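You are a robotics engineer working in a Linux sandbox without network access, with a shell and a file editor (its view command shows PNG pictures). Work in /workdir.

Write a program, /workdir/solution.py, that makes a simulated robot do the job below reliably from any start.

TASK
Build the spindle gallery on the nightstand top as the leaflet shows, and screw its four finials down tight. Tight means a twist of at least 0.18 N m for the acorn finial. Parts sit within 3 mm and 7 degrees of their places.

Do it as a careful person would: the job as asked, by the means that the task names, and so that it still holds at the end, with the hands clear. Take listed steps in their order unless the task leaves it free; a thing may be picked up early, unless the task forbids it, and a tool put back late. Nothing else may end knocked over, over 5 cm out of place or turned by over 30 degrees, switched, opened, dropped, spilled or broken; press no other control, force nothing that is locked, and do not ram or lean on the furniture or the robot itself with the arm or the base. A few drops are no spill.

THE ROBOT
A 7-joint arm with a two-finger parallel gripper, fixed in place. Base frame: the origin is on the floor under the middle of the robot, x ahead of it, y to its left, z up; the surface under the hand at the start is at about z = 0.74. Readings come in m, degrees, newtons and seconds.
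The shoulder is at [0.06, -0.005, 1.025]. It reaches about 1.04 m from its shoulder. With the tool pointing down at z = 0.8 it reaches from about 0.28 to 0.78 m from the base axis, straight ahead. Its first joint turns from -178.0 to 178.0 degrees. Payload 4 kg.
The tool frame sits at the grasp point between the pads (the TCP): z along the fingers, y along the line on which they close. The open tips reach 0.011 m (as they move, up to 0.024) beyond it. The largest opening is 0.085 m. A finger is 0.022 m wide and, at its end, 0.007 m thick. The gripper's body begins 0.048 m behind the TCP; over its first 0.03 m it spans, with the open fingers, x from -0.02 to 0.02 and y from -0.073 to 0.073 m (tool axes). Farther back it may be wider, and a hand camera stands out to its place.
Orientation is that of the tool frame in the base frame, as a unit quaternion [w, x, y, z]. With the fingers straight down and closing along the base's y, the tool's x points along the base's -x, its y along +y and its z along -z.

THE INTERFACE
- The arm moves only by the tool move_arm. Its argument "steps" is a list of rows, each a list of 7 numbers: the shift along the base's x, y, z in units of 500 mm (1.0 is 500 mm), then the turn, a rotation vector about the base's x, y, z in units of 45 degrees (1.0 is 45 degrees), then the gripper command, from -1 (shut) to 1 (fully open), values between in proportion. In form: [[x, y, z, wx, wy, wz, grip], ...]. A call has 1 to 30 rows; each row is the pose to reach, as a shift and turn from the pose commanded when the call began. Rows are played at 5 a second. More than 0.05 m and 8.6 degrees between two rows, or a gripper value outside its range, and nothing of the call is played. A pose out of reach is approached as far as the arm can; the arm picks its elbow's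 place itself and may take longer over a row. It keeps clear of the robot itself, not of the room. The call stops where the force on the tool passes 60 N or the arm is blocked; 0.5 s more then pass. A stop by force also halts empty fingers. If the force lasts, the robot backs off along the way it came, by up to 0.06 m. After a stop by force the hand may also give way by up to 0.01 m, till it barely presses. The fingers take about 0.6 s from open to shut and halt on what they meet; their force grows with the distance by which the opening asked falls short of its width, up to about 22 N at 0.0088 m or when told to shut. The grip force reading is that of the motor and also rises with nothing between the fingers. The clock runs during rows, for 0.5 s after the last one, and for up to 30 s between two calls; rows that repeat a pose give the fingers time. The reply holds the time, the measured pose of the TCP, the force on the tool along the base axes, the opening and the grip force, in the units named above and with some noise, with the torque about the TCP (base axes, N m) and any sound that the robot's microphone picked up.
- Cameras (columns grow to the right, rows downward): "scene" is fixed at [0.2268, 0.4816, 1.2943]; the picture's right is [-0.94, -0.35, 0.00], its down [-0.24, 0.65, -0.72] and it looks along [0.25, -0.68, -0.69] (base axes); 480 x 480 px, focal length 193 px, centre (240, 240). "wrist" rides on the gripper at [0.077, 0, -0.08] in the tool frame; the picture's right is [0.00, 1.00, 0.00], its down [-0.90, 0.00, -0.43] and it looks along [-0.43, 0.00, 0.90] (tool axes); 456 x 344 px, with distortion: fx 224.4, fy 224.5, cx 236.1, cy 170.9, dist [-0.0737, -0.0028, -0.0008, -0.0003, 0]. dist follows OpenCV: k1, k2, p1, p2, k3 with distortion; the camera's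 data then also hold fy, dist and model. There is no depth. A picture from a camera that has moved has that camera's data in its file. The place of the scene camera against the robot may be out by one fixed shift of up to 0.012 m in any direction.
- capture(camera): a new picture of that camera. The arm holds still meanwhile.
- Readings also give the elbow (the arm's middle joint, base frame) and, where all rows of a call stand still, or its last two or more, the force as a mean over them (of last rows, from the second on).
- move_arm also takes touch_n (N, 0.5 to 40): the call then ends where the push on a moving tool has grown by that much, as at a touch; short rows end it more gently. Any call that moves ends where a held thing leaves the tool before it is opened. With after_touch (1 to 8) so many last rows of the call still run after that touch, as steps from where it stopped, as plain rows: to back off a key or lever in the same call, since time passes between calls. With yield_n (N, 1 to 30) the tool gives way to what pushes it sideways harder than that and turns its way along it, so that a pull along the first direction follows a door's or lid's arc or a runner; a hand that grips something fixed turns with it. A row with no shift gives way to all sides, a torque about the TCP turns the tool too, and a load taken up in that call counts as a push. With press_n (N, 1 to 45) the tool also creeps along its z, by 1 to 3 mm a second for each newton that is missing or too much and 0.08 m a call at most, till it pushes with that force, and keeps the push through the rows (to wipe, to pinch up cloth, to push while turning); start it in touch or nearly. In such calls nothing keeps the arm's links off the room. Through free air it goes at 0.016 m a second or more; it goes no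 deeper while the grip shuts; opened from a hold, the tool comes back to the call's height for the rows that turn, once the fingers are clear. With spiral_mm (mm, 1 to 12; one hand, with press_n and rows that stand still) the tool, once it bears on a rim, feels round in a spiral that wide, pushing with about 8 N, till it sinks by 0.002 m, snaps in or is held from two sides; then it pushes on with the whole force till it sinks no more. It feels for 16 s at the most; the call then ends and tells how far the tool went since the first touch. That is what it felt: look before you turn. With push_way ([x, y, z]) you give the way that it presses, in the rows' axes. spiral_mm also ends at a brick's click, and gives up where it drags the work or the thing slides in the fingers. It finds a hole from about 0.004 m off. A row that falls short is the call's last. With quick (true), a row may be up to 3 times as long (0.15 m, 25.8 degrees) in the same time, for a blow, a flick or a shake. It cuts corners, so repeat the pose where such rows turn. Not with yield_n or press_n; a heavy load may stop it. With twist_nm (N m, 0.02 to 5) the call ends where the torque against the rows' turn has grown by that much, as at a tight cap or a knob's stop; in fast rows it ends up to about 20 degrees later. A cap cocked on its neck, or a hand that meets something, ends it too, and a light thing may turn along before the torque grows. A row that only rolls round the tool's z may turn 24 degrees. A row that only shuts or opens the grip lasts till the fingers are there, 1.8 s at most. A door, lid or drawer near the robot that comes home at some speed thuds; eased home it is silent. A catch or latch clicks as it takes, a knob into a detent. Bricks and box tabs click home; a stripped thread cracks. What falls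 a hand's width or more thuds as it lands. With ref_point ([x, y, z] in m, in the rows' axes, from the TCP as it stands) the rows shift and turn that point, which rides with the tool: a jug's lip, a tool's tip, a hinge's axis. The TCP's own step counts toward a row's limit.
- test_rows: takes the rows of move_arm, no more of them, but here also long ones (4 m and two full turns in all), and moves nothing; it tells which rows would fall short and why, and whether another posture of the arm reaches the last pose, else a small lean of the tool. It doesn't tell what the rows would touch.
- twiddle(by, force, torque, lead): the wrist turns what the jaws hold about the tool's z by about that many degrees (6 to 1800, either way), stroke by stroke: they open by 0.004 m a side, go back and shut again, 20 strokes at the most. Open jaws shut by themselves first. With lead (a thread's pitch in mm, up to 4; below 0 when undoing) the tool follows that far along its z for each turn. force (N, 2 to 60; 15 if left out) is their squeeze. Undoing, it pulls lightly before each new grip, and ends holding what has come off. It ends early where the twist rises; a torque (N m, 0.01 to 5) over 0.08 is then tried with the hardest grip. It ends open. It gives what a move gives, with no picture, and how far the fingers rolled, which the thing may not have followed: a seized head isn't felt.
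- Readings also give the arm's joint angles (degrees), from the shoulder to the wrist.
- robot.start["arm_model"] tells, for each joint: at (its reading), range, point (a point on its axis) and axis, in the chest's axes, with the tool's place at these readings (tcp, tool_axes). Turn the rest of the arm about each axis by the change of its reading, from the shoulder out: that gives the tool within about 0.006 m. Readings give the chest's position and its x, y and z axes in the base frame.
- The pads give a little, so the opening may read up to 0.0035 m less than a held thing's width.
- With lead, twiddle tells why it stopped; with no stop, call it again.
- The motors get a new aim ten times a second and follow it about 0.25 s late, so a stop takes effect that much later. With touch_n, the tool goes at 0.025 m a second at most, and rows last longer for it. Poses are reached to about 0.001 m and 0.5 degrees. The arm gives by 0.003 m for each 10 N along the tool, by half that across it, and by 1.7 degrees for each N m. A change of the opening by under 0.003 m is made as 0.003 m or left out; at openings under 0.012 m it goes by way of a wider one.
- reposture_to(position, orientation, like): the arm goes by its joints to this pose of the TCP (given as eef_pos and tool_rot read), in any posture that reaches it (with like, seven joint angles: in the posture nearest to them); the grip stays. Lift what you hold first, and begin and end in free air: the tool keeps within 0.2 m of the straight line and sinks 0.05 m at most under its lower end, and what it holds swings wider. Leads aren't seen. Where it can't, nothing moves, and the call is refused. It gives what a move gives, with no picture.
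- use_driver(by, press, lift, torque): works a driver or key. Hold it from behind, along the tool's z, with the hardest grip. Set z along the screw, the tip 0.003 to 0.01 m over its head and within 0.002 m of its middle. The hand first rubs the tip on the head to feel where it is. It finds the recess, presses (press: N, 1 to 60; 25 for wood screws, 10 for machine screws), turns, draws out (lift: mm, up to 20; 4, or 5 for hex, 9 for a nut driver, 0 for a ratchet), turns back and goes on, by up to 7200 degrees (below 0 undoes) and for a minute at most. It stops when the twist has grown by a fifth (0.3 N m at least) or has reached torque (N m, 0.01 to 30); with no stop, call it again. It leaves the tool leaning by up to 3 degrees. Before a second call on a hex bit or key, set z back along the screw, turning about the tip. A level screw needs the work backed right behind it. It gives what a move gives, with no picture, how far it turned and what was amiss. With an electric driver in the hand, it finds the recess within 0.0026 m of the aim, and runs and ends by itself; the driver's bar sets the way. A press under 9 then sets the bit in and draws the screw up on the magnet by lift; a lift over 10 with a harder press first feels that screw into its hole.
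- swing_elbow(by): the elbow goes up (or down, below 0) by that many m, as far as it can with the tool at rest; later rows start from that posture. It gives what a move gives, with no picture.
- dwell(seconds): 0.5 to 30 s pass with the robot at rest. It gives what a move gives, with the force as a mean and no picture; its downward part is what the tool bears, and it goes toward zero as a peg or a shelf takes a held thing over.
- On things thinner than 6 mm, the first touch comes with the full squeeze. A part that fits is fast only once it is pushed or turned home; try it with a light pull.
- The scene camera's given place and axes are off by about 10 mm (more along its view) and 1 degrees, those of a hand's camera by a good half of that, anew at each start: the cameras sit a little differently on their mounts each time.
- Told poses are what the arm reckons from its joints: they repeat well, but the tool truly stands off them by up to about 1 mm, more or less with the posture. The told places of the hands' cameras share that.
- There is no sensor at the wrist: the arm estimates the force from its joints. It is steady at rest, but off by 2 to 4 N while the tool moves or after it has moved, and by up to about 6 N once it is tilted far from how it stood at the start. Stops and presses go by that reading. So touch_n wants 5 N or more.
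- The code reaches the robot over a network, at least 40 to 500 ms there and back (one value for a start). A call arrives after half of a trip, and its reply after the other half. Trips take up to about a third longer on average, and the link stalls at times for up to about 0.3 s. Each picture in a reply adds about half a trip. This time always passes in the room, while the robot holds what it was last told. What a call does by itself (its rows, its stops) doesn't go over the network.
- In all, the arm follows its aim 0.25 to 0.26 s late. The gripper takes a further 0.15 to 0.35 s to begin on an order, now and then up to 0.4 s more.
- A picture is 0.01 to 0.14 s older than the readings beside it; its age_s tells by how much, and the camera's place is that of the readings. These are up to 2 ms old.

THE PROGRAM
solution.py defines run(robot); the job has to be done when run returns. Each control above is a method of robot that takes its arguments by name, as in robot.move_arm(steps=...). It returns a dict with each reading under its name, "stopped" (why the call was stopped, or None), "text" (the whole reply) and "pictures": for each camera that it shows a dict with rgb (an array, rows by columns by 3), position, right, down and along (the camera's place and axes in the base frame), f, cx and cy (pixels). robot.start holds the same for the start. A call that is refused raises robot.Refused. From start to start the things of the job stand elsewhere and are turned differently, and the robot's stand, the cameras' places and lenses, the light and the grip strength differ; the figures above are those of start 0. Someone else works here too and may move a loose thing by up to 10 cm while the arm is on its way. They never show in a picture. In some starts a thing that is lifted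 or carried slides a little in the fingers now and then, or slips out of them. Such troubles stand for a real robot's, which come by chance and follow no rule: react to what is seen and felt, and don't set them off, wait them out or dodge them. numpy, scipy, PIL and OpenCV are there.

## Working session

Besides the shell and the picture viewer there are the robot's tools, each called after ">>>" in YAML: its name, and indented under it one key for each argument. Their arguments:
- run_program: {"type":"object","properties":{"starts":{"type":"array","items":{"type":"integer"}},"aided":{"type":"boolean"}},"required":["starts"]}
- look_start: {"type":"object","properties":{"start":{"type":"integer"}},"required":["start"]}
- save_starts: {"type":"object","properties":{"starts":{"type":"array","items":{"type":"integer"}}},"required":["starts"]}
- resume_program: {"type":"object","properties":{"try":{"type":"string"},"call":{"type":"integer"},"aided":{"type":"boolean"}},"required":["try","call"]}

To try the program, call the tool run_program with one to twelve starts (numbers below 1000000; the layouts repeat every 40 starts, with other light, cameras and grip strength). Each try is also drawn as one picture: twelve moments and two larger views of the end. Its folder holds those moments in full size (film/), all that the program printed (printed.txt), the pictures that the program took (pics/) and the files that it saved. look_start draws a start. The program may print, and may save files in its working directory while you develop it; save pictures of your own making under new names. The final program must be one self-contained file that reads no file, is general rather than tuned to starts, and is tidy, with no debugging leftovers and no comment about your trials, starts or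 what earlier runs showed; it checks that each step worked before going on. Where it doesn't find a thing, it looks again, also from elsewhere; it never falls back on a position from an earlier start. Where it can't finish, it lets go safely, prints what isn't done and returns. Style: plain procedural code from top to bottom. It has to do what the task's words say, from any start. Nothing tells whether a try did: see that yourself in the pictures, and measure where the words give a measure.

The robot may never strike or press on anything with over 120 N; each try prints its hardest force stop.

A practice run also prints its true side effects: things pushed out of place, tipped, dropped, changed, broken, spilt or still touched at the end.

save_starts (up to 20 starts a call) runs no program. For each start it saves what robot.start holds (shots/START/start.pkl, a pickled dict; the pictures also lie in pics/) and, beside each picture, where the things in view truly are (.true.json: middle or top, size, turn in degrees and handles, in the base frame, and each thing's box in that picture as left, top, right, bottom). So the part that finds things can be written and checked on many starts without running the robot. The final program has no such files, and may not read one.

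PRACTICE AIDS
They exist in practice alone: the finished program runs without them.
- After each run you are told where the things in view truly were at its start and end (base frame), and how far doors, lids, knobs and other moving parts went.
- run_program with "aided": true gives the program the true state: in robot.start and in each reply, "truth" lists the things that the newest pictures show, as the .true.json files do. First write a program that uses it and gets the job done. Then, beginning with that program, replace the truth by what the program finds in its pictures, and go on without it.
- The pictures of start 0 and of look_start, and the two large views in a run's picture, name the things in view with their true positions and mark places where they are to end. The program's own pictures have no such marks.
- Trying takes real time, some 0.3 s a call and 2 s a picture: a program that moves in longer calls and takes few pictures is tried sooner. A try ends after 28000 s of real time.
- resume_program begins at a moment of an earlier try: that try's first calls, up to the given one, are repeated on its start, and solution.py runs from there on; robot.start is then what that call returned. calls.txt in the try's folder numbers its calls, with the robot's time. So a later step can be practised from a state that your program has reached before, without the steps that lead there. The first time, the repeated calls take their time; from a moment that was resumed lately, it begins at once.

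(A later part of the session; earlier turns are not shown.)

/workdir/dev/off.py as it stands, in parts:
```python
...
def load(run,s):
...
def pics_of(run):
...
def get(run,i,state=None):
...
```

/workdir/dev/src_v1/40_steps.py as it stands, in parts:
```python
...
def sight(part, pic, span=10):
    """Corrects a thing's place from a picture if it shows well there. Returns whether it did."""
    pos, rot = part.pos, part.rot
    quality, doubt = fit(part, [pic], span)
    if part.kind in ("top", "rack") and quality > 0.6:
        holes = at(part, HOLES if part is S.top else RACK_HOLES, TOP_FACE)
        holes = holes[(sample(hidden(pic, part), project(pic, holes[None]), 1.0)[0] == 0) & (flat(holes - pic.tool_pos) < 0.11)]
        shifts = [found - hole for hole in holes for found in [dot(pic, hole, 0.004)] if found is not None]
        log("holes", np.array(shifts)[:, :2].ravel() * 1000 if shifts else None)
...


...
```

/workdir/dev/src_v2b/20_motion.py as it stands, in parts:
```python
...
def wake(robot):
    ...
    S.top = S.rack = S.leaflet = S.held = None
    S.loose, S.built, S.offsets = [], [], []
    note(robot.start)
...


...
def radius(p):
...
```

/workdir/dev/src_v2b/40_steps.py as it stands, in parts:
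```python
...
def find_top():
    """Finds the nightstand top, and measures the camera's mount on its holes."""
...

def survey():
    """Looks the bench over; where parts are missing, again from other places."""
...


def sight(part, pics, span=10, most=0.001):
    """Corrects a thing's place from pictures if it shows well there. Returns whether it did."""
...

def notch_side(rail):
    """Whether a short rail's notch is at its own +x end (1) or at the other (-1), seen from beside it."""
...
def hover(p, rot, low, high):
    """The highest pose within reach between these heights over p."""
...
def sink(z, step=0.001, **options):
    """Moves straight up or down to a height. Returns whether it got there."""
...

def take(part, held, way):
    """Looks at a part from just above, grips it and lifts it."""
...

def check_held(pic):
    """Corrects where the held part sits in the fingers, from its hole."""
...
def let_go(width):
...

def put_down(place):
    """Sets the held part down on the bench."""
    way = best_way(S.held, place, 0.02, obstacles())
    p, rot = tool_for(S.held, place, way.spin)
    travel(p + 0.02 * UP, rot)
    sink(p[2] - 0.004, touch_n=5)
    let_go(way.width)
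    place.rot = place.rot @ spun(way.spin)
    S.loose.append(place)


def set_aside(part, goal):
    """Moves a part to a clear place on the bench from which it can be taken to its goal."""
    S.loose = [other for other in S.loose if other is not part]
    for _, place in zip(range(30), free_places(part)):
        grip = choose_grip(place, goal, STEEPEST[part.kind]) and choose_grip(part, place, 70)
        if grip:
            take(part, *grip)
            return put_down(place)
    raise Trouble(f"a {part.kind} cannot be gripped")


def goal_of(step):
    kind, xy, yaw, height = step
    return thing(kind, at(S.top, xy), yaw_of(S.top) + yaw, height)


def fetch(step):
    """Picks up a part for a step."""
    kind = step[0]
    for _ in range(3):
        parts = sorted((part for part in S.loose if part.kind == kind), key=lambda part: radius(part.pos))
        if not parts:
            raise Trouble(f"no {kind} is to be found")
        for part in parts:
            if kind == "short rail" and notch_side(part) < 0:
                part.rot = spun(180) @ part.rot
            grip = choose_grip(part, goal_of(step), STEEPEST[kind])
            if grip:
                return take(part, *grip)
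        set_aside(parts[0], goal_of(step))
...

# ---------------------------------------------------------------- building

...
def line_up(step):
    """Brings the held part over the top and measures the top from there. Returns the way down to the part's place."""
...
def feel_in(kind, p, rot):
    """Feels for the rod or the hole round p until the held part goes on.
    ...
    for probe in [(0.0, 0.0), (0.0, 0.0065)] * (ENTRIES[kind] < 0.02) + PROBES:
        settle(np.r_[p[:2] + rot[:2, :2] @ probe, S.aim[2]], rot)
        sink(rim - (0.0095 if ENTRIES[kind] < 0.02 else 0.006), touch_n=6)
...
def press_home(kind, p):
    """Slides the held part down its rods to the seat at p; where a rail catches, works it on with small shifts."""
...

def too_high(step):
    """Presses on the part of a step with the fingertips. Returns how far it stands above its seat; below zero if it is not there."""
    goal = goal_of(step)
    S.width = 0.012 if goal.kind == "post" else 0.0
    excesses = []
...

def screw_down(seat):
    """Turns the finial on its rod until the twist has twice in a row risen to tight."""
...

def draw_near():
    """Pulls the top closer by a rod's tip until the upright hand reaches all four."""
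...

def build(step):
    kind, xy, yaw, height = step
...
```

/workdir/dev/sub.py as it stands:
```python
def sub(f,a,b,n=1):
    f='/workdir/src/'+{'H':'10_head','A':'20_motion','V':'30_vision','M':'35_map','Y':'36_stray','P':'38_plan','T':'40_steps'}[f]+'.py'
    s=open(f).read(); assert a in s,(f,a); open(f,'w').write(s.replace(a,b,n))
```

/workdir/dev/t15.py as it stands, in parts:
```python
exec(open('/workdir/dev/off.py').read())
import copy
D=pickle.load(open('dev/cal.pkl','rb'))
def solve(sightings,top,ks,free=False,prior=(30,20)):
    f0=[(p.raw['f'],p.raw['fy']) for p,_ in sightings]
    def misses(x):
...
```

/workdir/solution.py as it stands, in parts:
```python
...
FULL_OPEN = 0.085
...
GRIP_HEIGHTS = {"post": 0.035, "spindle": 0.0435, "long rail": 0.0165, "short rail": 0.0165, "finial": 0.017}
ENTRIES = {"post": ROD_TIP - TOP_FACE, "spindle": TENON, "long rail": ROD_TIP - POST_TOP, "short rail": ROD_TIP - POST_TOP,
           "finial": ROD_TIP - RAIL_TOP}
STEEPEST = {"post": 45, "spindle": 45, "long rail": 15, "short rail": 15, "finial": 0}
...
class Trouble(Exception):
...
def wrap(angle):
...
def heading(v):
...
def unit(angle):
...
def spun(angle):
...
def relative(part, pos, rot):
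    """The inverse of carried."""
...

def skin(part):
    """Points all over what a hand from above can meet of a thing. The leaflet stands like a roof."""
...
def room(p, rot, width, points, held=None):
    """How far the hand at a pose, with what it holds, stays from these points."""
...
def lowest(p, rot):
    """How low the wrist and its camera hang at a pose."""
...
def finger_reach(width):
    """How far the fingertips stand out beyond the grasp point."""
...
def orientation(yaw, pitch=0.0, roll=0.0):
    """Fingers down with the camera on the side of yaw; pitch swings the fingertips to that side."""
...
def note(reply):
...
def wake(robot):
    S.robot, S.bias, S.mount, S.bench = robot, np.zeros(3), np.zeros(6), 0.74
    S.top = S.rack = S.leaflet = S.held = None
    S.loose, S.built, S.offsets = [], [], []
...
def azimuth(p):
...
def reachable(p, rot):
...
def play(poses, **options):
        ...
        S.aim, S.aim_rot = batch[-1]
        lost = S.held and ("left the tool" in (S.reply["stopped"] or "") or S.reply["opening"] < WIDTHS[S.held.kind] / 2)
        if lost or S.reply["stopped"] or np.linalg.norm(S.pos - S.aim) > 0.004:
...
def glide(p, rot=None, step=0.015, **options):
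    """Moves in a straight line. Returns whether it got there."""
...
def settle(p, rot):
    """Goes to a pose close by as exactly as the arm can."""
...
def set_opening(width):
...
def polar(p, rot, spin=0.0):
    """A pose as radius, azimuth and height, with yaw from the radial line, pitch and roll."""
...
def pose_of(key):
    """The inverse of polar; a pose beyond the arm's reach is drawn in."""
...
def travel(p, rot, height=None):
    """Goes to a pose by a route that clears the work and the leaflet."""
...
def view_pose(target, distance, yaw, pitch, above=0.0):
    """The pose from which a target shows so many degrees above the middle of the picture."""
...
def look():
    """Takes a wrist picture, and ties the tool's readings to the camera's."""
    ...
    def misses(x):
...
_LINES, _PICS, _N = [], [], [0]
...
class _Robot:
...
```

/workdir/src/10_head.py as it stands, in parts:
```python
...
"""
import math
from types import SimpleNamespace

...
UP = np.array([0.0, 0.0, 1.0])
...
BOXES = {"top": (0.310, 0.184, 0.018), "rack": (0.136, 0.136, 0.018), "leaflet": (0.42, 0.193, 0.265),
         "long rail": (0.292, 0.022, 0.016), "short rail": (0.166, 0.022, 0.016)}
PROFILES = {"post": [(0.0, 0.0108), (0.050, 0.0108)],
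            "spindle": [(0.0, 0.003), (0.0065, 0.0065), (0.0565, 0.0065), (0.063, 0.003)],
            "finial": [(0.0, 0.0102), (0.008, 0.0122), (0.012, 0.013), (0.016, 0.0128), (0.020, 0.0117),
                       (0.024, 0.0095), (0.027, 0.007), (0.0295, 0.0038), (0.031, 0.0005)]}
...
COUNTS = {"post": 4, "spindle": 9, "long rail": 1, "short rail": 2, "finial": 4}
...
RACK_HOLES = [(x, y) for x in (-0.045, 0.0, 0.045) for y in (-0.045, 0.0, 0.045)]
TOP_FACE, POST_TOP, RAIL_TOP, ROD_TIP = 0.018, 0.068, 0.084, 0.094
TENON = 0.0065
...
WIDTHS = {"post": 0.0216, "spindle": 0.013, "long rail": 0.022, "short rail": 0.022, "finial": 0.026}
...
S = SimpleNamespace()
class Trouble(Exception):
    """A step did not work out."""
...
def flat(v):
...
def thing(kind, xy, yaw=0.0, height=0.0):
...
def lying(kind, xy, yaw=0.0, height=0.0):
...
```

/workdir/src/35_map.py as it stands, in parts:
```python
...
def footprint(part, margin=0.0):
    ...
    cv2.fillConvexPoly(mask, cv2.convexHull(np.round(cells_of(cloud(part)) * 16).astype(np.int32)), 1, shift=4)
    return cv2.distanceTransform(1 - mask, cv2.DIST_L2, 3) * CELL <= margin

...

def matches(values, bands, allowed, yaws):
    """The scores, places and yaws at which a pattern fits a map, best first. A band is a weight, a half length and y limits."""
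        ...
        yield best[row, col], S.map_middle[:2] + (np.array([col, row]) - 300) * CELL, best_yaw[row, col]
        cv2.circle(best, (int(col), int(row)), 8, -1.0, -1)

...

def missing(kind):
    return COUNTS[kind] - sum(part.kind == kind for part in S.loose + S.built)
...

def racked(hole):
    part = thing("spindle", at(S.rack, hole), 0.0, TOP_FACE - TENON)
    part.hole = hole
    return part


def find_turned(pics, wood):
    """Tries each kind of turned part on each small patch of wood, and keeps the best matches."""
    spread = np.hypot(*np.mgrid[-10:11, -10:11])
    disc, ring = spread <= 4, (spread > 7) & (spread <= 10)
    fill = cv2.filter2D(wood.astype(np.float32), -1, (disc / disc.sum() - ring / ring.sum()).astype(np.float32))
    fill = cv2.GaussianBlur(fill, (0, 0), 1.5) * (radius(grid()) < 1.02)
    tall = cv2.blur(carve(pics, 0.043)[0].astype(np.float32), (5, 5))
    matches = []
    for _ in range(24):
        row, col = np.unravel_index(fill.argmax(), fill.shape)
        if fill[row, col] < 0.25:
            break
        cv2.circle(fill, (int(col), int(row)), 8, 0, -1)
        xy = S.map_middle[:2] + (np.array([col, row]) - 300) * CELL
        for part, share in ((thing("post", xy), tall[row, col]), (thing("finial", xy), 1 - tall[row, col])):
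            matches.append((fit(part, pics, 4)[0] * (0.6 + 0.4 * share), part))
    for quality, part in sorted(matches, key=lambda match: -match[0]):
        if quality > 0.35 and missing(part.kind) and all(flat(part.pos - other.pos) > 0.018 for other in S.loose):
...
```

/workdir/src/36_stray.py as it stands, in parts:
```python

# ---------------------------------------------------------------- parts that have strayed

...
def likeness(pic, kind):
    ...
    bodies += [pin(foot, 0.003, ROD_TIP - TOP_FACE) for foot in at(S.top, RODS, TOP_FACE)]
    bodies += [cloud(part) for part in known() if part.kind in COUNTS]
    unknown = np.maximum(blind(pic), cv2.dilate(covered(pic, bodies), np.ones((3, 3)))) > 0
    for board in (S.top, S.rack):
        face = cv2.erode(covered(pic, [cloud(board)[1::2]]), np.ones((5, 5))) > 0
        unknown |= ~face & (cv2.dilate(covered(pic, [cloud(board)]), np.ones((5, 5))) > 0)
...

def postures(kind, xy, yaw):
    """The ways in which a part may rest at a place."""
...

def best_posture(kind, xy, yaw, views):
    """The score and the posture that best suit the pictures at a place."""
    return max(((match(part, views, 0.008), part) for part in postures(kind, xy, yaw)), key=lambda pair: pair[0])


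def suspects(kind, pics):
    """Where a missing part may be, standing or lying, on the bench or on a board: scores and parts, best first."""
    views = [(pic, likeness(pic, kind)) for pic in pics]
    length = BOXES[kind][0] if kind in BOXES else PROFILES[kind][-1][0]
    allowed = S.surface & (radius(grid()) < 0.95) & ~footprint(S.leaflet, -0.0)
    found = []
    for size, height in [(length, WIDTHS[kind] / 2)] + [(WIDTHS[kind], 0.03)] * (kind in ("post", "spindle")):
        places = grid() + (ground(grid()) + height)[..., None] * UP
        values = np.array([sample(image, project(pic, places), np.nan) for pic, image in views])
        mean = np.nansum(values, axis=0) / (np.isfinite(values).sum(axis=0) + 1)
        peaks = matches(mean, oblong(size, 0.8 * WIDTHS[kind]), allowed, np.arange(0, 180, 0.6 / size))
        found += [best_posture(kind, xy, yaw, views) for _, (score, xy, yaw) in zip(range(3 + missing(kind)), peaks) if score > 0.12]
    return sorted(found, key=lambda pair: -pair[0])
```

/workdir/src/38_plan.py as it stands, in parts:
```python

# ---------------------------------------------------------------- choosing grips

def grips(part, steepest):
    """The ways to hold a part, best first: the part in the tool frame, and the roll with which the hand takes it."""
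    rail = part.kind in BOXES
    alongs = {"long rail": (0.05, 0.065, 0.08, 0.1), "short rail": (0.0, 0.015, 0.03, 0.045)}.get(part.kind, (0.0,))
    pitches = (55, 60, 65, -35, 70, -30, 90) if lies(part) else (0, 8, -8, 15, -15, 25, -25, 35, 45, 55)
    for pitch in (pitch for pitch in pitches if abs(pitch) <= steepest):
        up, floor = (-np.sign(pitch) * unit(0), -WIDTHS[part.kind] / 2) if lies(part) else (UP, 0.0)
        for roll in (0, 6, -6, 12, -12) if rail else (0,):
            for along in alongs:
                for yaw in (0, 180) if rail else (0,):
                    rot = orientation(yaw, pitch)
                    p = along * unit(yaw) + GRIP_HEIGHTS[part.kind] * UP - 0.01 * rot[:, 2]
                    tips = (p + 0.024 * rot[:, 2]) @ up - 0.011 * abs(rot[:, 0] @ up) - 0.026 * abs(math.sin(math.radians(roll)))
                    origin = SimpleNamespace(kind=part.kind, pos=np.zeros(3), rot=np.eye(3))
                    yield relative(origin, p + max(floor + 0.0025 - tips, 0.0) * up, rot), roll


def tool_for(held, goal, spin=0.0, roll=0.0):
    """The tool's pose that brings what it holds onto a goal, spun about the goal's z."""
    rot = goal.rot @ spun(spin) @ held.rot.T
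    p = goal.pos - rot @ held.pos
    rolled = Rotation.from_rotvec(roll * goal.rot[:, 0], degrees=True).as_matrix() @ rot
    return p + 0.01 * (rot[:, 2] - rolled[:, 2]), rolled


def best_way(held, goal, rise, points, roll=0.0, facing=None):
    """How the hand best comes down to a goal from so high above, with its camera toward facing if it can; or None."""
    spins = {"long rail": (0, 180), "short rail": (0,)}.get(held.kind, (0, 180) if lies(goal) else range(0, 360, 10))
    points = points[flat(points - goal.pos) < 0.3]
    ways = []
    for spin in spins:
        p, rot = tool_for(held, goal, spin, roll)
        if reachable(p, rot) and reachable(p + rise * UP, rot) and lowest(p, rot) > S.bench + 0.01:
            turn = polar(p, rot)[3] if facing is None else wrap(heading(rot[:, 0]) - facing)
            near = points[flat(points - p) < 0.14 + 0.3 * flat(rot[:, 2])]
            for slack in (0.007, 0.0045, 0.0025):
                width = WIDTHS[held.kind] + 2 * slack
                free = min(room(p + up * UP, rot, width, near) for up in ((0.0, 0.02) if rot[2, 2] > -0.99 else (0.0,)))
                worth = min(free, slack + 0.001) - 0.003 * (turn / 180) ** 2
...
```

```bash
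cd /workdir; python3 - <<'E'
exec(open('/workdir/dev/sub.py').read())
M='/workdir/src/35_map.py'
s=open(M).read()
s=s[:s.index('def missing(kind)')]+'''def racked(hole):
    part = thing("spindle", at(S.rack, hole), 0.0, TOP_FACE - TENON)
    part.hole = hole
    return part


def map_bench(pics):
    """Finds the top, the rack, the leaflet and the bench's extent in the pictures of a survey."""
    wood, (_, bench, paper) = carve(pics, 0.008)[0], carve(pics, 0.0)
    if fit(S.top, pics, 4)[0] < 0.6:
        S.top = find_box("top", wood, flat(grid() - S.top.pos) < 0.16, yaw_of(S.top) + np.arange(-60, 61, 2)) or S.top
        if fit(S.top, pics, 4)[0] < 0.5:
            raise Trouble("the nightstand top is not to be seen")
    S.surface = bench_surface(bench)
    S.leaflet = find_leaflet(paper, bench) or S.leaflet
    if S.rack is None:
        for part in known():
            wood &= S.surface & ~footprint(part, 0.004)
        S.rack = find_box("rack", wood, S.surface, range(0, 90, 3))
        if S.rack:
            fit(S.rack, pics, 4)
            S.loose += [racked(hole) for hole in RACK_HOLES]
'''
open(M,'w').write(s)
sub('M','''def matches(values, bands, allowed, yaws):''','''def matches(values, bands, allowed, yaws, apart=0.02):''')
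sub('M','''(int(col), int(row)), 8, -1.0, -1)''','''(int(col), int(row)), int(apart / CELL), -1.0, -1)''')
sub('Y','''# ---------------------------------------------------------------- parts that have strayed''','''# ---------------------------------------------------------------- the loose parts''')
sub('Y','''    bodies += [cloud(part) for part in known() if part.kind in COUNTS]
    unknown = np.maximum(blind(pic), cv2.dilate(covered(pic, bodies), np.ones((3, 3)))) > 0
''','''    bodies += [cloud(part) for part in known() if part.kind in COUNTS]
    bodies += [cloud(carried(S.held, pic.tool_pos, pic.tool_rot))] if S.held else []
    unknown = np.maximum(blind(pic), cv2.dilate(covered(pic, bodies), np.ones((3, 3)))) > 0
''')
Y='/workdir/src/36_stray.py'
s=open(Y).read()
s=s[:s.index('def postures')]+'''def best_posture(kind, xy, yaw, views):
    """The score and the posture, standing or lying, that best suit the pictures at a place."""
    height = ground(np.r_[xy[:2], 0.0])
    turns = {"spindle": (0,), "post": (0, 60, 120), "finial": range(0, 360, 45)}.get(kind, ())
    views = sorted(views, key=lambda view: flat(project(view[0], np.r_[xy[:2], S.bench]) - (228, 120)))[:8]
    parts = [thing(kind, xy, yaw, height)] + [lying(kind, xy, yaw + turn, height) for turn in turns]
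    return max(((match(part, views, 0.008) - 0.01 * lies(part), part) for part in parts), key=lambda pair: pair[0])


def suspects(kind, pics):
    """Where a missing part may be, on the bench or on a board, each with a score that counts earlier misses there against it."""
    views = [(pic, likeness(pic, kind)) for pic in pics]
    length, width = BOXES[kind][0] if kind in BOXES else PROFILES[kind][-1][0], WIDTHS[kind]
    allowed = S.surface & (radius(grid()) < 0.95) & ~footprint(S.leaflet)
    for size, height in [(length, width / 2)] + [(width, 0.03)] * (kind in ("post", "spindle")):
        places = grid() + (ground(grid()) + height)[..., None] * UP
        values = np.array([sample(image, project(pic, places), np.nan) for pic, image in views])
        mean = np.nansum(values, axis=0) / (np.isfinite(values).sum(axis=0) + 1)
        peaks = matches(mean, oblong(size, 0.8 * width), allowed, np.arange(0, 180, 0.6 / size), 0.025)
        for fill, xy, yaw in islice(peaks, 4 + 2 * missing(kind)):
            if fill > 0.1:
                score, part = best_posture(kind, xy, yaw, views)
                yield score - 0.1 * sum(flat(middle(part) - miss) < 0.02 for miss in S.misses), part


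def missing(kind):
    return COUNTS[kind] - sum(part.kind == kind for part in [*S.loose, *S.built, S.held] if part)


def orderly(part, pics):
    """Whether a part stands upright on the bench with a clear outline. If so, its place is corrected."""
    trial = copy.copy(part)
    if lies(part) or part.kind == "spindle" or part.pos[2] > S.bench + 0.005 or fit(trial, pics, 4)[0] < 0.55:
        return False
    part.pos, part.rot = trial.pos, trial.rot
    return True


def take_stock(pics, least):
    """Keeps the loose parts that are still in their places, and looks for the others."""
    S.loose = [part for part in S.loose if part.hole or not part.stray and orderly(part, pics)]
    for kinds in (["long rail"], ["short rail"], ["post", "finial"], ["spindle"]):
        found = [pair for kind in kinds if missing(kind) for pair in suspects(kind, pics)]
        for score, part in sorted(found, key=lambda pair: -pair[0]):
            core = footprint(part, -0.005)
            if score > least and missing(part.kind) and not any((core & footprint(other)).any() for other in S.loose):
                S.loose.append(part)
                part.stray = score < 0.55 or not orderly(part, pics)
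                log("found", part.kind, middle(part) * 1000, score, "lying" * bool(lies(part)), "stray" * bool(part.stray))
'''
open(Y,'w').write(s)
sub('M','''    return cv2.distanceTransform(1 - mask, cv2.DIST_L2, 3) * CELL <= margin''','''    return (cv2.distanceTransform(1 - mask, cv2.DIST_L2, 3) - cv2.distanceTransform(mask, cv2.DIST_L2, 3)) * CELL < margin''')
sub('H','''import math
from types''','''import copy
import math
from itertools import chain, islice
from types''')
sub('A','''S.loose, S.built, S.offsets = [], [], []''','''S.loose, S.built, S.offsets, S.misses = [], [], [], []''')
E
cat > dev/t22.py <<'E'
exec(open('/workdir/dev/t20.py').read().split("if __name__")[0])
def log(*a):
    if a[0]=='found': out.append(a)
for run in sys.argv[1:]:
    L=pics_of(run); i0=[i for i,e in enumerate(L) if e['state'].get('top') is not None][0]
    pics=[get(run,i,i0) for i in range(i0,i0+10)]; S.misses=[]; old=L[i0+10]['state']['loose'] if len(L)>i0+10 else []
    out=[]; t=time.time(); map_bench(pics); take_stock(pics,0.45)
    print(run,'%.0fs'%(time.time()-t),[k for k in COUNTS if missing(k)],' '.join('%s%.2f%s%s%s'%(a[1][0],a[3],a[4][:1].upper(),a[5][:1].upper(),'' if any(q.kind==a[1] and flat(middle(q)*1000-a[2])<4 for q in old) else '?(%d,%d)'%tuple(a[2][:2])) for a in out))
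E
(python3 dev/t22.py 020_start10 020_start12 020_start2 020_start25 020_start4 020_start5 020_start7 020_start8 > /tmp/a.txt 2>&1 &  python3 dev/t22.py 021_start15 021_start16 021_start17 024_start14 024_start22 024_start3 024_start6 024_start9 > /tmp/b.txt 2>&1; wait); cat /tmp/a.txt /tmp/b.txt
```

```text
020_start10 14s ['post'] l0.57S s0.65S s0.61S p0.71S f0.70S f0.69S f0.67S f0.66S p0.63S p0.61S
020_start12 14s [] l0.63S s0.73S s0.71S p0.75S p0.74S p0.74S f0.72S f0.71S p0.71S f0.70S f0.68S
020_start2 16s [] l0.58S s0.67S s0.65S p0.70S f0.69S p0.69S p0.67S p0.66S f0.64S f0.62S f0.59S
020_start25 16s [] l0.60S s0.66S s0.62S f0.72S p0.72S p0.72S f0.71S f0.71S p0.70S f0.68S p0.64S
020_start4 15s [] l0.53S s0.63S s0.59S p0.65S p0.62S p0.61S f0.60S p0.59S f0.56S f0.55S f0.55S
020_start5 14s [] l0.61S s0.64S s0.64S p0.70S p0.66S p0.65S f0.65S f0.63S p0.63S f0.63S f0.62S
020_start7 13s [] l0.61S s0.66S s0.65S p0.71S p0.69S f0.68S p0.67S f0.67S f0.67S p0.65S f0.65S
020_start8 13s [] l0.59S s0.66S s0.58S p0.71S p0.68S p0.66S f0.65S f0.65S f0.64S p0.63S f0.62S
021_start15 14s [] l0.63S s0.69S s0.68S p0.72S p0.71S p0.70S f0.69S p0.67S f0.67S f0.66S f0.66LS
021_start16 14s [] l0.61S s0.69S s0.69S p0.75S p0.74S f0.72S f0.71S p0.69S p0.68S f0.68S f0.65S
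021_start17 15s [] l0.63S s0.70S s0.70S p0.73S p0.73S p0.73S p0.71S f0.70S f0.68S f0.66S f0.65S
024_start14 16s [] l0.56S s0.64S s0.63S p0.69S f0.68S f0.67S p0.67S f0.65S p0.64S p0.63S f0.61S
024_start22 16s [] l0.58S s0.62S s0.61S p0.66S p0.66S f0.64S p0.64S p0.64S f0.63S f0.60S f0.60S
024_start3 14s [] l0.63S s0.69S s0.65S f0.71S p0.71S f0.71S f0.70S p0.70S f0.68S p0.68S p0.68S
024_start6 13s [] l0.67S s0.72S s0.70S p0.75S p0.75S p0.73S p0.72S f0.69S f0.69S f0.69S f0.68S
024_start9 14s [] l0.65S s0.71S s0.69S p0.75S p0.74S f0.73S f0.72S f0.71S f0.70S p0.69S p0.68S
```

```bash
cd /workdir; python3 - <<'E'
exec(open('/workdir/dev/sub.py').read())
sub('Y','''    trial = copy.copy(part)
    if lies(part) or part.kind == "spindle" or part.pos[2] > S.bench + 0.005 or fit(trial, pics, 4)[0] < 0.55:
        return False
    part.pos, part.rot = trial.pos, trial.rot
    return True
''','''    pos, rot = part.pos, part.rot
    if not lies(part) and part.kind != "spindle" and pos[2] < S.bench + 0.005 and fit(part, pics, 4)[0] > 0.5:
        return True
    part.pos, part.rot = pos, rot
    return False
''')
sub('Y','score < 0.55 or','score < 0.5 or')
sub('H','import copy\n','')
E
cat > dev/t23.py <<'E'
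exec(open('/workdir/dev/t20.py').read().split("if __name__")[0])
for run in ('020_start10','021_start15'):
    L=pics_of(run); i0=[i for i,e in enumerate(L) if e['state'].get('top') is not None][0]
    pics=[get(run,i,i0) for i in range(i0,i0+10)]; S.misses=[]; old=L[i0+10]['state']['loose']
    map_bench(pics); S.loose+=[q for q in old if 'rail' in q.kind]
    for q in old:
        if q.kind in('post','finial'):
            views=[(p,likeness(p,q.kind)) for p in pics]
            print(q.kind,q.pos*1000,'%.2f'%radius(q.pos),S.surface[tuple(cells_of(q.pos).astype(int)[::-1])],'%.2f'%match(thing(q.kind,q.pos),views,0.008),np.array([match(lying(q.kind,q.pos,a),views,0.008) for a in range(0,360,45)]))
    if '10' in run: print([(round(s,2),(q.pos[:2]*1000).round()) for s,q in suspects('post',pics)])
E
python3 dev/t23.py
```

```text
post [389.67 -44.87 740.21] 0.33 True 0.63 [0.19 0.26 0.32 0.32 0.19 0.26 0.32 0.32]
post [ 604.38 -164.13  740.21] 0.57 True 0.71 [0.15 0.29 0.26 0.21 0.15 0.29 0.26 0.21]
finial [ 437.78 -142.19  740.21] 0.40 True 0.66 [0.54 0.61 0.63 0.59 0.54 0.6  0.62 0.6 ]
finial [ 418.09 -263.92  740.21] 0.44 True 0.68 [0.55 0.6  0.63 0.6  0.56 0.59 0.62 0.6 ]
post [450.37 -37.42 740.21] 0.39 True 0.62 [0.16 0.31 0.27 0.31 0.16 0.31 0.27 0.31]
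finial [ 456.93 -202.43  740.21] 0.45 True 0.69 [0.54 0.62 0.63 0.58 0.54 0.6  0.61 0.58]
finial [616.92 -38.58 740.21] 0.56 True 0.67 [0.57 0.6  0.61 0.58 0.57 0.61 0.61 0.6 ]
post [322.23 100.45 740.21] 0.28 True 0.52 [0.25 0.27 0.21 0.22 0.25 0.27 0.21 0.22]
[(np.float64(0.3), array([ 870., -438.])), (np.float64(0.31), array([ 867., -433.])), (np.float64(0.61), array([450., -37.])), (np.float64(0.63), array([389., -45.])), (np.float64(0.37), array([616., -39.])), (np.float64(0.4), array([ 417., -264.])), (np.float64(0.71), array([ 605., -164.])), (np.float64(0.41), array([ 438., -141.])), (np.float64(0.41), array([ 457., -201.])), (np.float64(0.22), array([1002., -200.])), (np.float64(0.26), array([ 880., -461.])), (np.float64(0.19), array([365., 858.])), (np.float64(0.71), array([ 604., -164.])), (np.float64(0.63), array([389., -45.])), (np.float64(0.37), array([616., -39.])), (np.float64(0.61), array([450., -37.])), (np.float64(0.4), array([ 417., -264.])), (np.float64(0.41), array([ 438., -141.])), (np.float64(0.41), array([ 457., -201.])), (np.float64(0.23), array([ 870., -397.])), (np.float64(0.07), array([1015., -161.])), (np.float64(0.29), array([ 868., -424.])), (np.float64(0.08), array([ 981., -192.])), (np.float64(0.12), array([331., 843.]))]
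post [ 361.55 -189.33  741.3 ] 0.36 True 0.67 [0.21 0.24 0.23 0.25 0.21 0.24 0.23 0.25]
finial [ 576.02 -188.59  741.3 ] 0.55 True 0.67 [0.59 0.59 0.61 0.61 0.6  0.6  0.64 0.64]
post [ 479.03 -163.85  741.3 ] 0.45 True 0.69 [0.19 0.23 0.32 0.2  0.19 0.23 0.32 0.2 ]
post [724.21  -3.81 741.3 ] 0.66 True 0.71 [0.19 0.34 0.24 0.36 0.19 0.34 0.24 0.36]
finial [ 370.38 -146.82  741.3 ] 0.34 True 0.67 [0.61 0.6  0.62 0.62 0.59 0.57 0.61 0.63]
finial [ 391.81 -236.63  741.3 ] 0.41 True 0.65 [0.56 0.64 0.65 0.63 0.56 0.63 0.67 0.66]
post [426.25  51.47 741.3 ] 0.37 True 0.70 [0.15 0.21 0.22 0.28 0.15 0.21 0.22 0.28]
finial [ 517.46 -268.8   741.3 ] 0.53 True 0.69 [0.61 0.61 0.65 0.64 0.6  0.6  0.64 0.64]
```

```bash
cd /workdir; python3 - <<'E'
exec(open('/workdir/dev/sub.py').read())
sub('Y','4 + 2 * missing(kind)','5 + 3 * missing(kind)')
sub('Y','< 0.95) &','< 0.9) &')
sub('Y','0.01 * lies(part)','0.03 * lies(part)')
E
python3 dev/t22.py 020_start10 021_start15 020_start4 024_start22; python3 - <<'E'
import json,glob,numpy as np
R=[]
for f in glob.glob('/workdir/shots/*/pics/*scene*.true.json'):
    d=json.load(open(f)); T=d if isinstance(d,list) else d.get('things',d)
    for t in T:
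        if any(k in t['name'] for k in('post','finial','rail')): c=t.get('centre'); R.append((np.hypot(c[0]-0.06,c[1]),t['name'],f.split('/')[3]))
R.sort(); print(len(R),R[:4],R[-4:])
E
```

```text
020_start10 15s [] l0.57 s0.65 s0.61 p0.71 f0.70 f0.69 f0.67 f0.66 p0.63 p0.61 p0.52
021_start15 15s [] l0.63 s0.69 s0.68 p0.72 p0.70 p0.70 f0.69 p0.67 f0.67 f0.66 f0.66
020_start4 15s [] l0.53 s0.63 s0.59 p0.65 p0.62 p0.61 f0.60 p0.59 f0.56 f0.55 f0.55
024_start22 15s [] l0.58 s0.62 s0.61 p0.66 p0.66 f0.64 p0.64 p0.64 f0.63 f0.60 f0.60
264 [(np.float64(0.223026904206645), 'corner post', '38'), (np.float64(0.2382120903732638), 'corner post', '29'), (np.float64(0.24539967400141346), 'corner post', '16'), (np.float64(0.24570307283385773), 'corner post', '31')] [(np.float64(0.773760298800604), 'corner post', '24'), (np.float64(0.782177089922736), 'corner post', '6'), (np.float64(0.8013020653910733), 'corner post', '24'), (np.float64(0.8796959702078895), 'corner post', '5')]
```

```bash
cd /workdir; python3 - <<'E'
exec(open('/workdir/dev/sub.py').read())
sub('Y','< 0.9) &','< 0.95) &')
open('/workdir/src/38_plan.py','w').write('''

# ---------------------------------------------------------------- choosing grips

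def standing_grips(kind, steepest):
    """The ways to hold an upright part, best first: the part in the tool frame, and the roll with which the hand takes it."""
    origin, rail = thing(kind, (0.0, 0.0), 0.0, -S.bench), kind in BOXES
    alongs = {"long rail": (0.05, 0.065, 0.08, 0.1), "short rail": (0.0, 0.015, 0.03, 0.045)}.get(kind, (0.0,))
    pitches = [pitch for pitch in (0, 8, -8, 15, -15, 25, -25, 35, 45, 55) if abs(pitch) <= steepest]
    for pitch, roll, along, yaw in product(pitches, (0, 6, -6, 12, -12) if rail else (0,), alongs, (0, 180) if rail else (0,)):
        rot = orientation(yaw, pitch)
        p = along * unit(yaw) + GRIP_HEIGHTS[kind] * UP - 0.01 * rot[:, 2]
        tips = p[2] + 0.024 * rot[2, 2] - 0.011 * abs(rot[2, 0]) - 0.026 * abs(math.sin(math.radians(roll)))
        yield relative(origin, p + max(0.0025 - tips, 0.0) * UP, rot), roll


def lying_grips(kind):
    """The ways to hold a lying part: by its sides, where a leaning hand can also stand it up, or else by its ends."""
    origin = lying(kind, np.zeros(2), 0.0, -S.bench)
    alongs = (0.0,) if kind == "finial" else (0.0, 0.01, -0.01, 0.02, -0.02)
    choices = [(yaw, pitch, along * unit(0)) for pitch, along, yaw in product((0, -40, 55, -30, 20, -20), alongs, (0, 180))]
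    choices += [(yaw, pitch, side * unit(90)) for pitch, side, yaw in product((0, 20), (0, 0.007, -0.007), (90, -90)) if kind != "finial"]
    for yaw, pitch, tip in choices:
        rot = orientation(yaw, pitch)
        reach = finger_reach(girth(relative(origin, tip, rot)))
        yield relative(origin, tip + (0.001 + 0.011 * abs(rot[2, 0])) * UP - reach * rot[:, 2], rot), 0


def tool_for(held, goal, spin=0.0, roll=0.0):
    """The tool's pose that brings what it holds onto a goal, spun about the plumb line."""
    rot = spun(spin) @ goal.rot @ held.rot.T
    p = middle(goal) - rot @ middle(held)
    rolled = Rotation.from_rotvec(roll * goal.rot[:, 0], degrees=True).as_matrix() @ rot
    return p + 0.01 * (rot[:, 2] - rolled[:, 2]), rolled


def best_way(held, goal, rise, points, roll=0.0, facing=None):
    """How the hand best comes down to a goal from so high above, with its camera toward facing if it can; or None."""
    spins = (0, 180) if goal.kind in BOXES or lies(goal) else range(0, 360, 10)
    spins = (0,) if goal.kind == "short rail" or goal.kind == "finial" and lies(goal) else spins
    floor = cloud(goal)[:, 2].min() if goal.stray else S.bench
    points = points[(flat(points - goal.pos) < 0.3) & (points[:, 2] > floor + 0.001)]
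    ways = []
    for spin in spins:
        p, rot = tool_for(held, goal, spin, roll)
        tips = p[2] + finger_reach(girth(held)) * rot[2, 2] - 0.011 * abs(rot[2, 0])
        if tips > floor and reachable(p, rot) and reachable(p + rise * UP, rot) and lowest(p, rot) > floor + 0.01:
            turn = polar(p, rot)[3] if facing is None else wrap(heading(rot[:, 0]) - facing)
            near = points[flat(points - p) < 0.14 + 0.3 * flat(rot[:, 2])]
            for slack in (0.007, 0.0045, 0.0025):
                width = girth(held) + 2 * slack
                free = min(room(p + up * UP, rot, width, near) for up in ((0.0, 0.02) if rot[2, 2] > -0.99 else (0.0,)))
                worth = min(free, slack + 0.001) - 0.003 * (turn / 180) ** 2
                ways.append(SimpleNamespace(worth=worth, free=free, spin=spin, roll=roll, width=width))
                if free > slack:
                    break
    return max(ways, key=lambda way: way.worth, default=None)


def obstacles(but=None):
    return np.vstack([skin(part) for part in known(but)])


def choose_grip(part, goal, steepest=70):
    """A grip that suits both where a part is and its goal, with the way to take it; or None."""
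    points = obstacles(part)
    best, most = None, 0.0005
    for held, roll in lying_grips(part.kind) if lies(part) else standing_grips(part.kind, steepest):
        take = tool_for(held, goal)[1][2, 2] < -0.3 and best_way(held, part, 0.04, points, roll)
        put = take and take.free > most and best_way(held, goal, ENTRIES[part.kind] + 0.012, points)
        if put and min(take.free, put.free) > most:
            best, most = (held, take), min(take.free, put.free) + 0.001
            if most > 0.0045:
                break
    return best


def free_places(part, posture, turns=(0,), spacing=8):
    """Clear places for a part, on the bench and within easy reach, the nearest first."""
    clear = S.surface.copy()
    for other in known(part):
        clear &= ~footprint(other, 0.03 if other.kind == "leaflet" else 0.0)
    space = cv2.distanceTransform(np.pad(clear[1:-1, 1:-1], 1).astype(np.uint8), cv2.DIST_L2, 3) * CELL
    cells = grid()[::spacing, ::spacing][space[::spacing, ::spacing] > 0.055]
    cells = cells[(radius(cells) > 0.33) & (radius(cells) < 0.64)]
    for xy, turn in product(cells[np.argsort(flat(cells - part.pos))], turns):
        place = posture(part.kind, xy, yaw_of(part) + turn)
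        cols, rows = np.clip(cells_of(skin(place)).astype(int), 0, 600).T
        if space[rows, cols].min() > 0.04:
            yield place


def stands(part, goal):
    """Places where a part can stand upright, and from which it can be taken to its goal."""
    if part.kind == "spindle":
        places = [racked(hole) for hole in RACK_HOLES if all(other.hole != hole for other in S.loose)]
    else:
        places = free_places(part, thing, (0, 30, -30, 60, -60, 90) if part.kind in BOXES else (0,), 20 if lies(part) else 8)
    return (place for place in islice(places, 30) if choose_grip(place, goal, STEEPEST[part.kind]))
''')
sub('H','import chain, islice','import chain, islice, product')
sub('H','''def skin(part):''','''def girth(held):
    """The width of a held thing between the fingers."""
    return np.ptp(cloud(held)[:, 1])


def skin(part):''')
sub('A','WIDTHS[S.held.kind] / 2','girth(S.held) / 2')
sub('A','S.top = S.rack = S.leaflet = S.held = None','S.top = S.rack = S.leaflet = S.held = S.taken = None')

T='/workdir/src/40_steps.py'
s=open(T).read()
a=s.index('def survey()'); b=s.index('def sight(')
s=s[:a]+'''def close_views(target):
    """Pictures of a place from up to three sides."""
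    pics, points = [], obstacles()
    for distance, (yaw, pitch) in product((0.2, 0.26), ((-80, -5), (80, -5), (0, 45), (0, 5), (-35, 30), (35, 30))):
        p, rot = view_pose(target, distance, azimuth(target) + yaw, pitch, 8)
        if len(pics) < 3 and reachable(p, rot) and room(p, rot, FULL_OPEN, points) > 0.02:
            S.width = FULL_OPEN
            travel(p, rot)
            pics.append(look())
    return pics


def survey():
    """Looks the bench over; where parts are missing, again from other places and from closer."""
    S.width = S.width if S.held else FULL_OPEN
    for least, shift, outer, inner in ((0.45, 0, 0.52, 0.36), (0.33, 12, 0.58, 0.41), (0.22, -12, 0.46, 0.32)):
        side = azimuth(S.top.pos) + shift
        keys = [[outer, side + turn, S.bench + 0.33, 0, 32, 0] for turn in range(50, -76, -25)]
        keys += [[inner, side + turn, S.bench + 0.31, 0, 12, 0] for turn in range(-70, 36, 35)]
        pics = []
        for key in keys:
            travel(*pose_of(key), key[2])
            pics.append(look())
        map_bench(pics)
        if S.rack and S.leaflet:
            if shift and not S.held:
                pics += close_views(S.top.pos) + close_views(S.rack.pos)
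            take_stock(pics, least)
            log("survey", {kind: missing(kind) for kind in COUNTS})
            if not any(missing(kind) for kind in COUNTS):
                return
    if not (S.rack and S.leaflet):
        raise Trouble("the rack or the leaflet was not found")


def inspect(stray):
    """Looks at a stray part from close by. Returns it as it shows there."""
    S.loose = [other for other in S.loose if other is not stray]
    pics = close_views(middle(stray))
    score, part = best_posture(stray.kind, middle(stray), yaw_of(stray), [(pic, likeness(pic, stray.kind)) for pic in pics])
    log("inspect", part.kind, middle(part) * 1000, yaw_of(part), score, "lying" * bool(lies(part)), len(pics))
    if score < 0.22:
        S.misses.append(middle(stray))
        raise Trouble(f"a {part.kind} is not where it seemed to be")
    S.loose.append(part)
    part.stray = not orderly(part, pics)
    return part


'''+s[b:]
a=s.index('def take('); b=s.index('def check_held')
s=s[:a]+'''def clasp(part, held, way):
    """Comes down over a part and grips it. For a lying part, the fingertips first feel for the ground."""
    p, rot = tool_for(held, part, way.spin, way.roll)
    settle(p + 0.035 * UP, rot)
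    if not glide(p + 0.003 * lies(part) * UP, rot, 0.004, touch_n=7) and S.pos[2] > p[2] + 0.003:
        log("blocked", (S.pos - p) * 1000, S.reply["stopped"], S.reply["wrist_force"], vars(way))
        sink(S.aim[2] + 0.04, 0.01)
        raise Trouble(f"something is in the way at a {part.kind}")
    if lies(part):
        rise = 0.001 - (finger_reach(girth(held)) - finger_reach(way.width)) * rot[2, 2]
        sink(p[2] - rise - 0.005, touch_n=6)
        log("ground", (S.pos - p + rise * UP) * 1000, S.reply["stopped"], S.reply["wrist_force"])
        p[2] = np.clip(S.pos[2] + rise, p[2] - 0.002, p[2] + 0.003)
    settle(p, rot)
    set_opening(0.0)
    S.loose, S.taken = [other for other in S.loose if other is not part], part
    log("gripped", part.kind, way.free, way.spin, way.roll, way.width, S.reply["opening"], (S.pos - p) * 1000, polar(p, rot), S.reply["clock"])
    if abs(S.reply["opening"] - girth(held) + 0.0005) > 0.003:
        let_go(way.width)
        S.misses.append(middle(part))
        raise Trouble(f"the grip missed a {part.kind}")
    S.held = held
    held.pos = held.pos + (p - S.pos) @ S.rot * [1, 0, 1]


def take(part, held, way):
    """Looks at a part from just above, grips it and lifts it."""
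    S.width = way.width
    travel(*hover(*tool_for(held, part, way.spin, way.roll), 0.04, 0.075))
    if not part.stray and not sight(S.rack if part.hole else part, [look()]):
        part.stray = not part.hole
        raise Trouble(f"a {part.kind} is not where it was")
    for other in S.loose:
        other.pos = racked(other.hole).pos if other.hole else other.pos
    clasp(part, held, way)
    if not lies(part):
        check_held(look())
    p = S.aim
    sink(p[2] + 0.012, 0.004)
    glide(*hover(p, S.aim_rot, 0.04, 0.075))


'''+s[b:]
a=s.index('def put_down('); b=s.index('# ---------------------------------------------------------------- building')
s=s[:a]+'''def put_down(place):
    """Sets the held part down on the bench or in the rack."""
    way = best_way(S.held, place, 0.02, obstacles())
    p, rot = tool_for(S.held, place, way.spin)
    travel(*hover(p, rot, 0.02, 0.035))
    if place.hole:
        sight(S.rack, [look()])
        place = racked(place.hole)
        feel_in("spindle", tool_for(S.held, place, way.spin)[0] - 0.002 * UP, rot)
    else:
        sink(p[2] + 0.008, 0.004, touch_n=7)
        sink(p[2] - 0.008, touch_n=5)
    log("put down", place.kind, place.hole, (S.pos - p) * 1000, polar(p, rot), way.free, S.reply["stopped"])
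    let_go(way.width)
    move(place, (0.0, 0.0), way.spin)
    S.loose.append(place)


def set_aside(part, goal):
    """Moves a part to where it can be taken to its goal. A lying one is stood up, or first laid where that can be done.

    Returns whether there was a way.
    """
    S.loose, places = [other for other in S.loose if other is not part], stands(part, goal)
    if lies(part):
        upright = list(places)
        beds = list(islice(free_places(part, lying, sorted(range(-150, 181, 30), key=abs), 20), 120))
        handy = (bed for bed in beds if any(choose_grip(bed, place) for place in upright[:9]))
        places = chain(upright, islice(handy, 8), beds[:12] * bool(over(S.top, middle(part))))
    for place in places:
        grip = choose_grip(part, place)
        if grip:
            take(part, *grip)
            put_down(place)
            return True
    S.loose.append(part)
    return False


def goal_of(step):
    kind, xy, yaw, height = step
    return thing(kind, at(S.top, xy), yaw_of(S.top) + yaw, height)


def fetch(step):
    """Picks up a part for a step. A stray part waits till last, unless it is on the top."""
    kind, goal = step[0], goal_of(step)
    for _ in range(6):
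        parts = sorted((part for part in S.loose if part.kind == kind), key=lambda part: (part.stray, radius(part.pos)))
        if not parts:
            raise Trouble(f"no {kind} is to be found")
        parts = [part for part in parts if part.stray and over(S.top, middle(part))] or parts
        for part in (part for part in parts if not part.stray):
            if kind == "short rail" and notch_side(part) < 0:
                move(part, (0.0, 0.0), 180)
            grip = choose_grip(part, goal, STEEPEST[kind])
            if grip:
                return take(part, *grip)
        part = inspect(parts[0]) if parts[0].stray else parts[0]
        if part is not parts[0] and not part.stray or set_aside(part, goal):
            continue
        others = [other for other in S.loose if other is not part and not other.hole and not other.stray]
        others = [other for other in others if flat(skin(other) - middle(part)).min() < 0.06]
        if not any(set_aside(other, goal_of(next(later for later in STEPS if later[0] == other.kind))) for other in others):
            break
    raise Trouble(f"no grip suits a {kind}")


'''+s[b:]
s=s.replace("p[:2] + rot[:2, :2] @ probe","p[:2] + spun(heading(rot[:, 1]) - 90)[:2, :2] @ probe")
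s=s.replace('''def too_high(step):
    """Presses on the part of a step with the fingertips. Returns how far it stands above its seat; below zero if it is not there."""
    goal = goal_of(step)
''','''def too_high(goal):
    """Presses on a placed part with the fingertips. Returns how far it stands above its seat; below zero if it is not there."""
''')
a=s.index('def screw_down('); b=s.index('def draw_near')
s=s[:a]+'''def twist(by, force, torque):
    """Turns what stands between the fingers. Returns whether its twist rose to the torque."""
    note(S.robot.twiddle(by=by, force=force, torque=torque, lead=1.0))
    S.aim, S.aim_rot, S.width = S.pos, S.rot, S.reply["opening"]
    log("twiddle", by, torque, S.pos * 1000, S.reply["stopped"], S.reply["fingers rolled"], S.reply["strokes"])
    return "torque" in (S.reply["stopped"] or "")


def screw_down(seat):
    """Turns the finial down its rod. Returns whether it is proved tight, by a twist that rises again within a few degrees.

    The fingers may slide on it before the highest torque, so the proof steps down toward the one that is asked.
    """
    S.held = None
    for _ in range(2):
        for by in (900, 900, 500):
            if twist(by, 15, 0.25):
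                break
        for torque in (0.25, 0.23, 0.21, 0.2, 0.2, 0.19):
            settle(seat, S.aim_rot)
            if twist(45, 22, torque) and S.reply["fingers rolled"] < 20:
                return True
    return False


'''+s[b:]
s=s[:s.index('def build(step)')]+'''def fasten(step, way):
    """Brings the held part, which is on its rods or in its hole, down to its seat and lets it go."""
    p = tool_for(S.held, goal_of(step), way.spin)[0]
    if step[0] == "finial":
        if screw_down(np.r_[S.aim[:2], p[2]]):
            S.tight.append(step)
        return let_go(S.width)
    if step[0] != "spindle":
        press_home(step[0], p)
    let_go(way.width)


def put_in(step):
    """Puts the held part in its place. One that slips out right there is left for the check by touch."""
    try:
        way = line_up(step)
        feel_in(step[0], *tool_for(S.held, goal_of(step), way.spin))
        fasten(step, way)
    except Trouble as trouble:
        log("TROUBLE in put_in", trouble)
        if S.held or flat(S.pos - goal_of(step).pos) > 0.12:
            raise
        sink(S.aim[2] + 0.03, 0.01)


def check(step):
    """Feels whether a part is in its seat. One that stands too high is gripped again and worked home."""
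    for attempt in range(3):
        part = goal_of(step)
        excess = too_high(part)
        if excess < -0.003:
            raise Trouble(f"a {part.kind} is not in its place")
        if excess < 0.0025 and (part.kind != "finial" or step in S.tight or attempt):
            return
        part.pos[2] += max(excess, 0.0)
        grip = choose_grip(part, goal_of(step), STEEPEST[part.kind])
        if grip is None:
            break
        S.width = grip[1].width
        travel(*hover(*tool_for(grip[0], part, grip[1].spin, grip[1].roll), 0.04, 0.075))
        clasp(part, *grip)
        if part.kind == "finial":
            fasten(step, grip[1])
        else:
            sink(S.aim[2] + ENTRIES[part.kind] + 0.012, 0.003, touch_n=15)
            put_in(step)
    raise Trouble(f"a {step[0]} does not go down to its seat")


def recover(step, regrip):
    """Looks the bench over after a mishap. A spindle may have fallen back into its hole; a held part may need a new grip."""
    taken = S.taken
    if taken and taken.hole and not S.held and all(part.hole != taken.hole for part in S.loose) and abs(too_high(taken)) < 0.003:
        S.loose.append(taken)
    survey()
    if S.held and regrip:
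        for place in stands(thing(step[0], S.top.pos), goal_of(step)):
            if best_way(S.held, place, 0.02, obstacles()):
                return put_down(place)


def complete(step):
    """Does a step, and tries again after each mishap."""
    kind, xy, yaw, height = step
    for attempt in range(9):
        try:
            if attempt:
                recover(step, attempt % 2 == 0)
            if not S.held:
                if kind == "finial":
                    draw_near()
                fetch(step)
            put_in(step)
            check(step)
            S.built.append(thing(kind, xy, yaw, height - S.bench))
            S.taken = None
            return
        except Trouble as trouble:
            log("TROUBLE", trouble)
            print(f"Trouble: {trouble}.")
    raise Trouble(f"a {kind} could not be put in its place")


def withdraw():
    """Sets down what is still held, and takes the hand clear."""
    try:
        if S.held:
            kind = S.held.kind
            places = chain(*[free_places(thing(kind, S.top.pos), posture) for posture in ([thing] + [lying] * (kind in PROFILES))])
            place = next((place for place in places if best_way(S.held, place, 0.02, obstacles())), None)
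            if place:
                put_down(place)
        travel(*pose_of([0.4, azimuth(S.pos), S.bench + 0.33, 0, 0, 0]))
    except Trouble as trouble:
        print(f"Trouble: {trouble}.")


def run(robot):
    wake(robot)
    try:
        find_top()
        survey()
        for step in STEPS[len(S.built):]:
            log("STEP", step, S.reply["clock"])
            complete(step)
    except Trouble as trouble:
        print(f"Stopped: {trouble}.")
    withdraw()
    for number, step in enumerate(STEPS):
        if number >= len(S.built):
            print(f"Not done: the {step[0]} at {step[1]} on the top.")
        elif step[0] == "finial" and step not in S.tight:
            print(f"Not proved tight: the finial at {step[1]} on the top.")
'''
open(T,'w').write(s)
sub('A','S.loose, S.built, S.offsets, S.misses = [], [], [], []','S.loose, S.built, S.tight, S.offsets, S.misses = [], [], [], [], []')
E
cat > dev/slip.py <<'E'

# practice only: opens the fingers for a moment during a carry, and logs the truth
import random
_SLIP = dict(rng=None, due=None, seen=None, count=0, rate={'post': 0.5, 'spindle': 0.35, 'long rail': 1.0, 'short rail': 0.5, 'finial': 0.5}, used=set())
_NAME={'corner post':'post','turned spindle':'spindle','acorn finial':'finial','long rail':'long rail','short rail':'short rail'}
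_play0 = _Robot.__getattr__
def _getattr(self, name):
    call = _play0(self, name)
    def move_arm(**k):
        D = _SLIP
        if D['rng'] is None: D['rng'] = random.Random(int(self.start['joint angles'][0] * 1000 + self.start['eef_pos'][0] * 1e6 + self.start['pictures']['scene']['rgb'].sum()))
        if S.held is not None and D['seen'] is not S.held:
            D['seen'], D['due'] = S.held, None
            if len(S.built) not in D['used'] and not any(missing(c) for c in COUNTS) and not any(q.stray for q in S.loose) and not S.taken.stray and D['rng'].random() < D['rate'][S.held.kind]:
                D['due'] = S.reply['clock'] + D['rng'].uniform(2.0, 6.5)
            D['used'].add(len(S.built))
        if S.held is not None and D['due'] and 'touch_n' not in k:
            rows = k['steps']; i = max(int((D['due'] - S.reply['clock']) * 5) - 2, 0)
            if i < len(rows):
                rows = rows[:i + 4]
                for r in rows[i:]: r[6] = 2 * (girth(S.held) + 0.012) / FULL_OPEN - 1
                r = call(steps=rows); D['due'] = None
                r = call(steps=[[0, 0, 0, 0, 0, 0, -1]] * 2); r['stopped'] = 'the held thing left the tool'
                log('INJECT', S.held.kind, len(S.built))
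                return r
        return call(**k)
    return move_arm if name == 'move_arm' else call
_Robot.__getattr__ = _getattr
_take_stock = take_stock
def take_stock(pics, least):
    _take_stock(pics, least)
    T = {}
    for e in _PICS[-len(pics):]:
        for t in e['truth'] or []:
            if t['name'] in _NAME: T[(t['name'], tuple(np.round(t['centre'], 3)))] = t
    for t in T.values():
        if not any(q.kind == _NAME[t['name']] and not q.stray and flat(middle(q) - t['centre']) < 0.004 for q in known()) or t['tilt'] > 5:
            log('truth', _NAME[t['name']], np.array(t['centre']) * 1000, t['yaw'], t['tilt'])
E
cat > dev/quick.py <<'E'

def screw_down(seat):
    S.held = None
    for by in (900, 900, 500):
        if twist(by, 15, 0.25): break
    return True
STEPS = STEPS[:18]
E
python3 dev/build.py dev/slip.py; python3 -m pyflakes solution.py 2>&1 | head
```

```text
1568 lines
python3.13: No module named pyflakes
```

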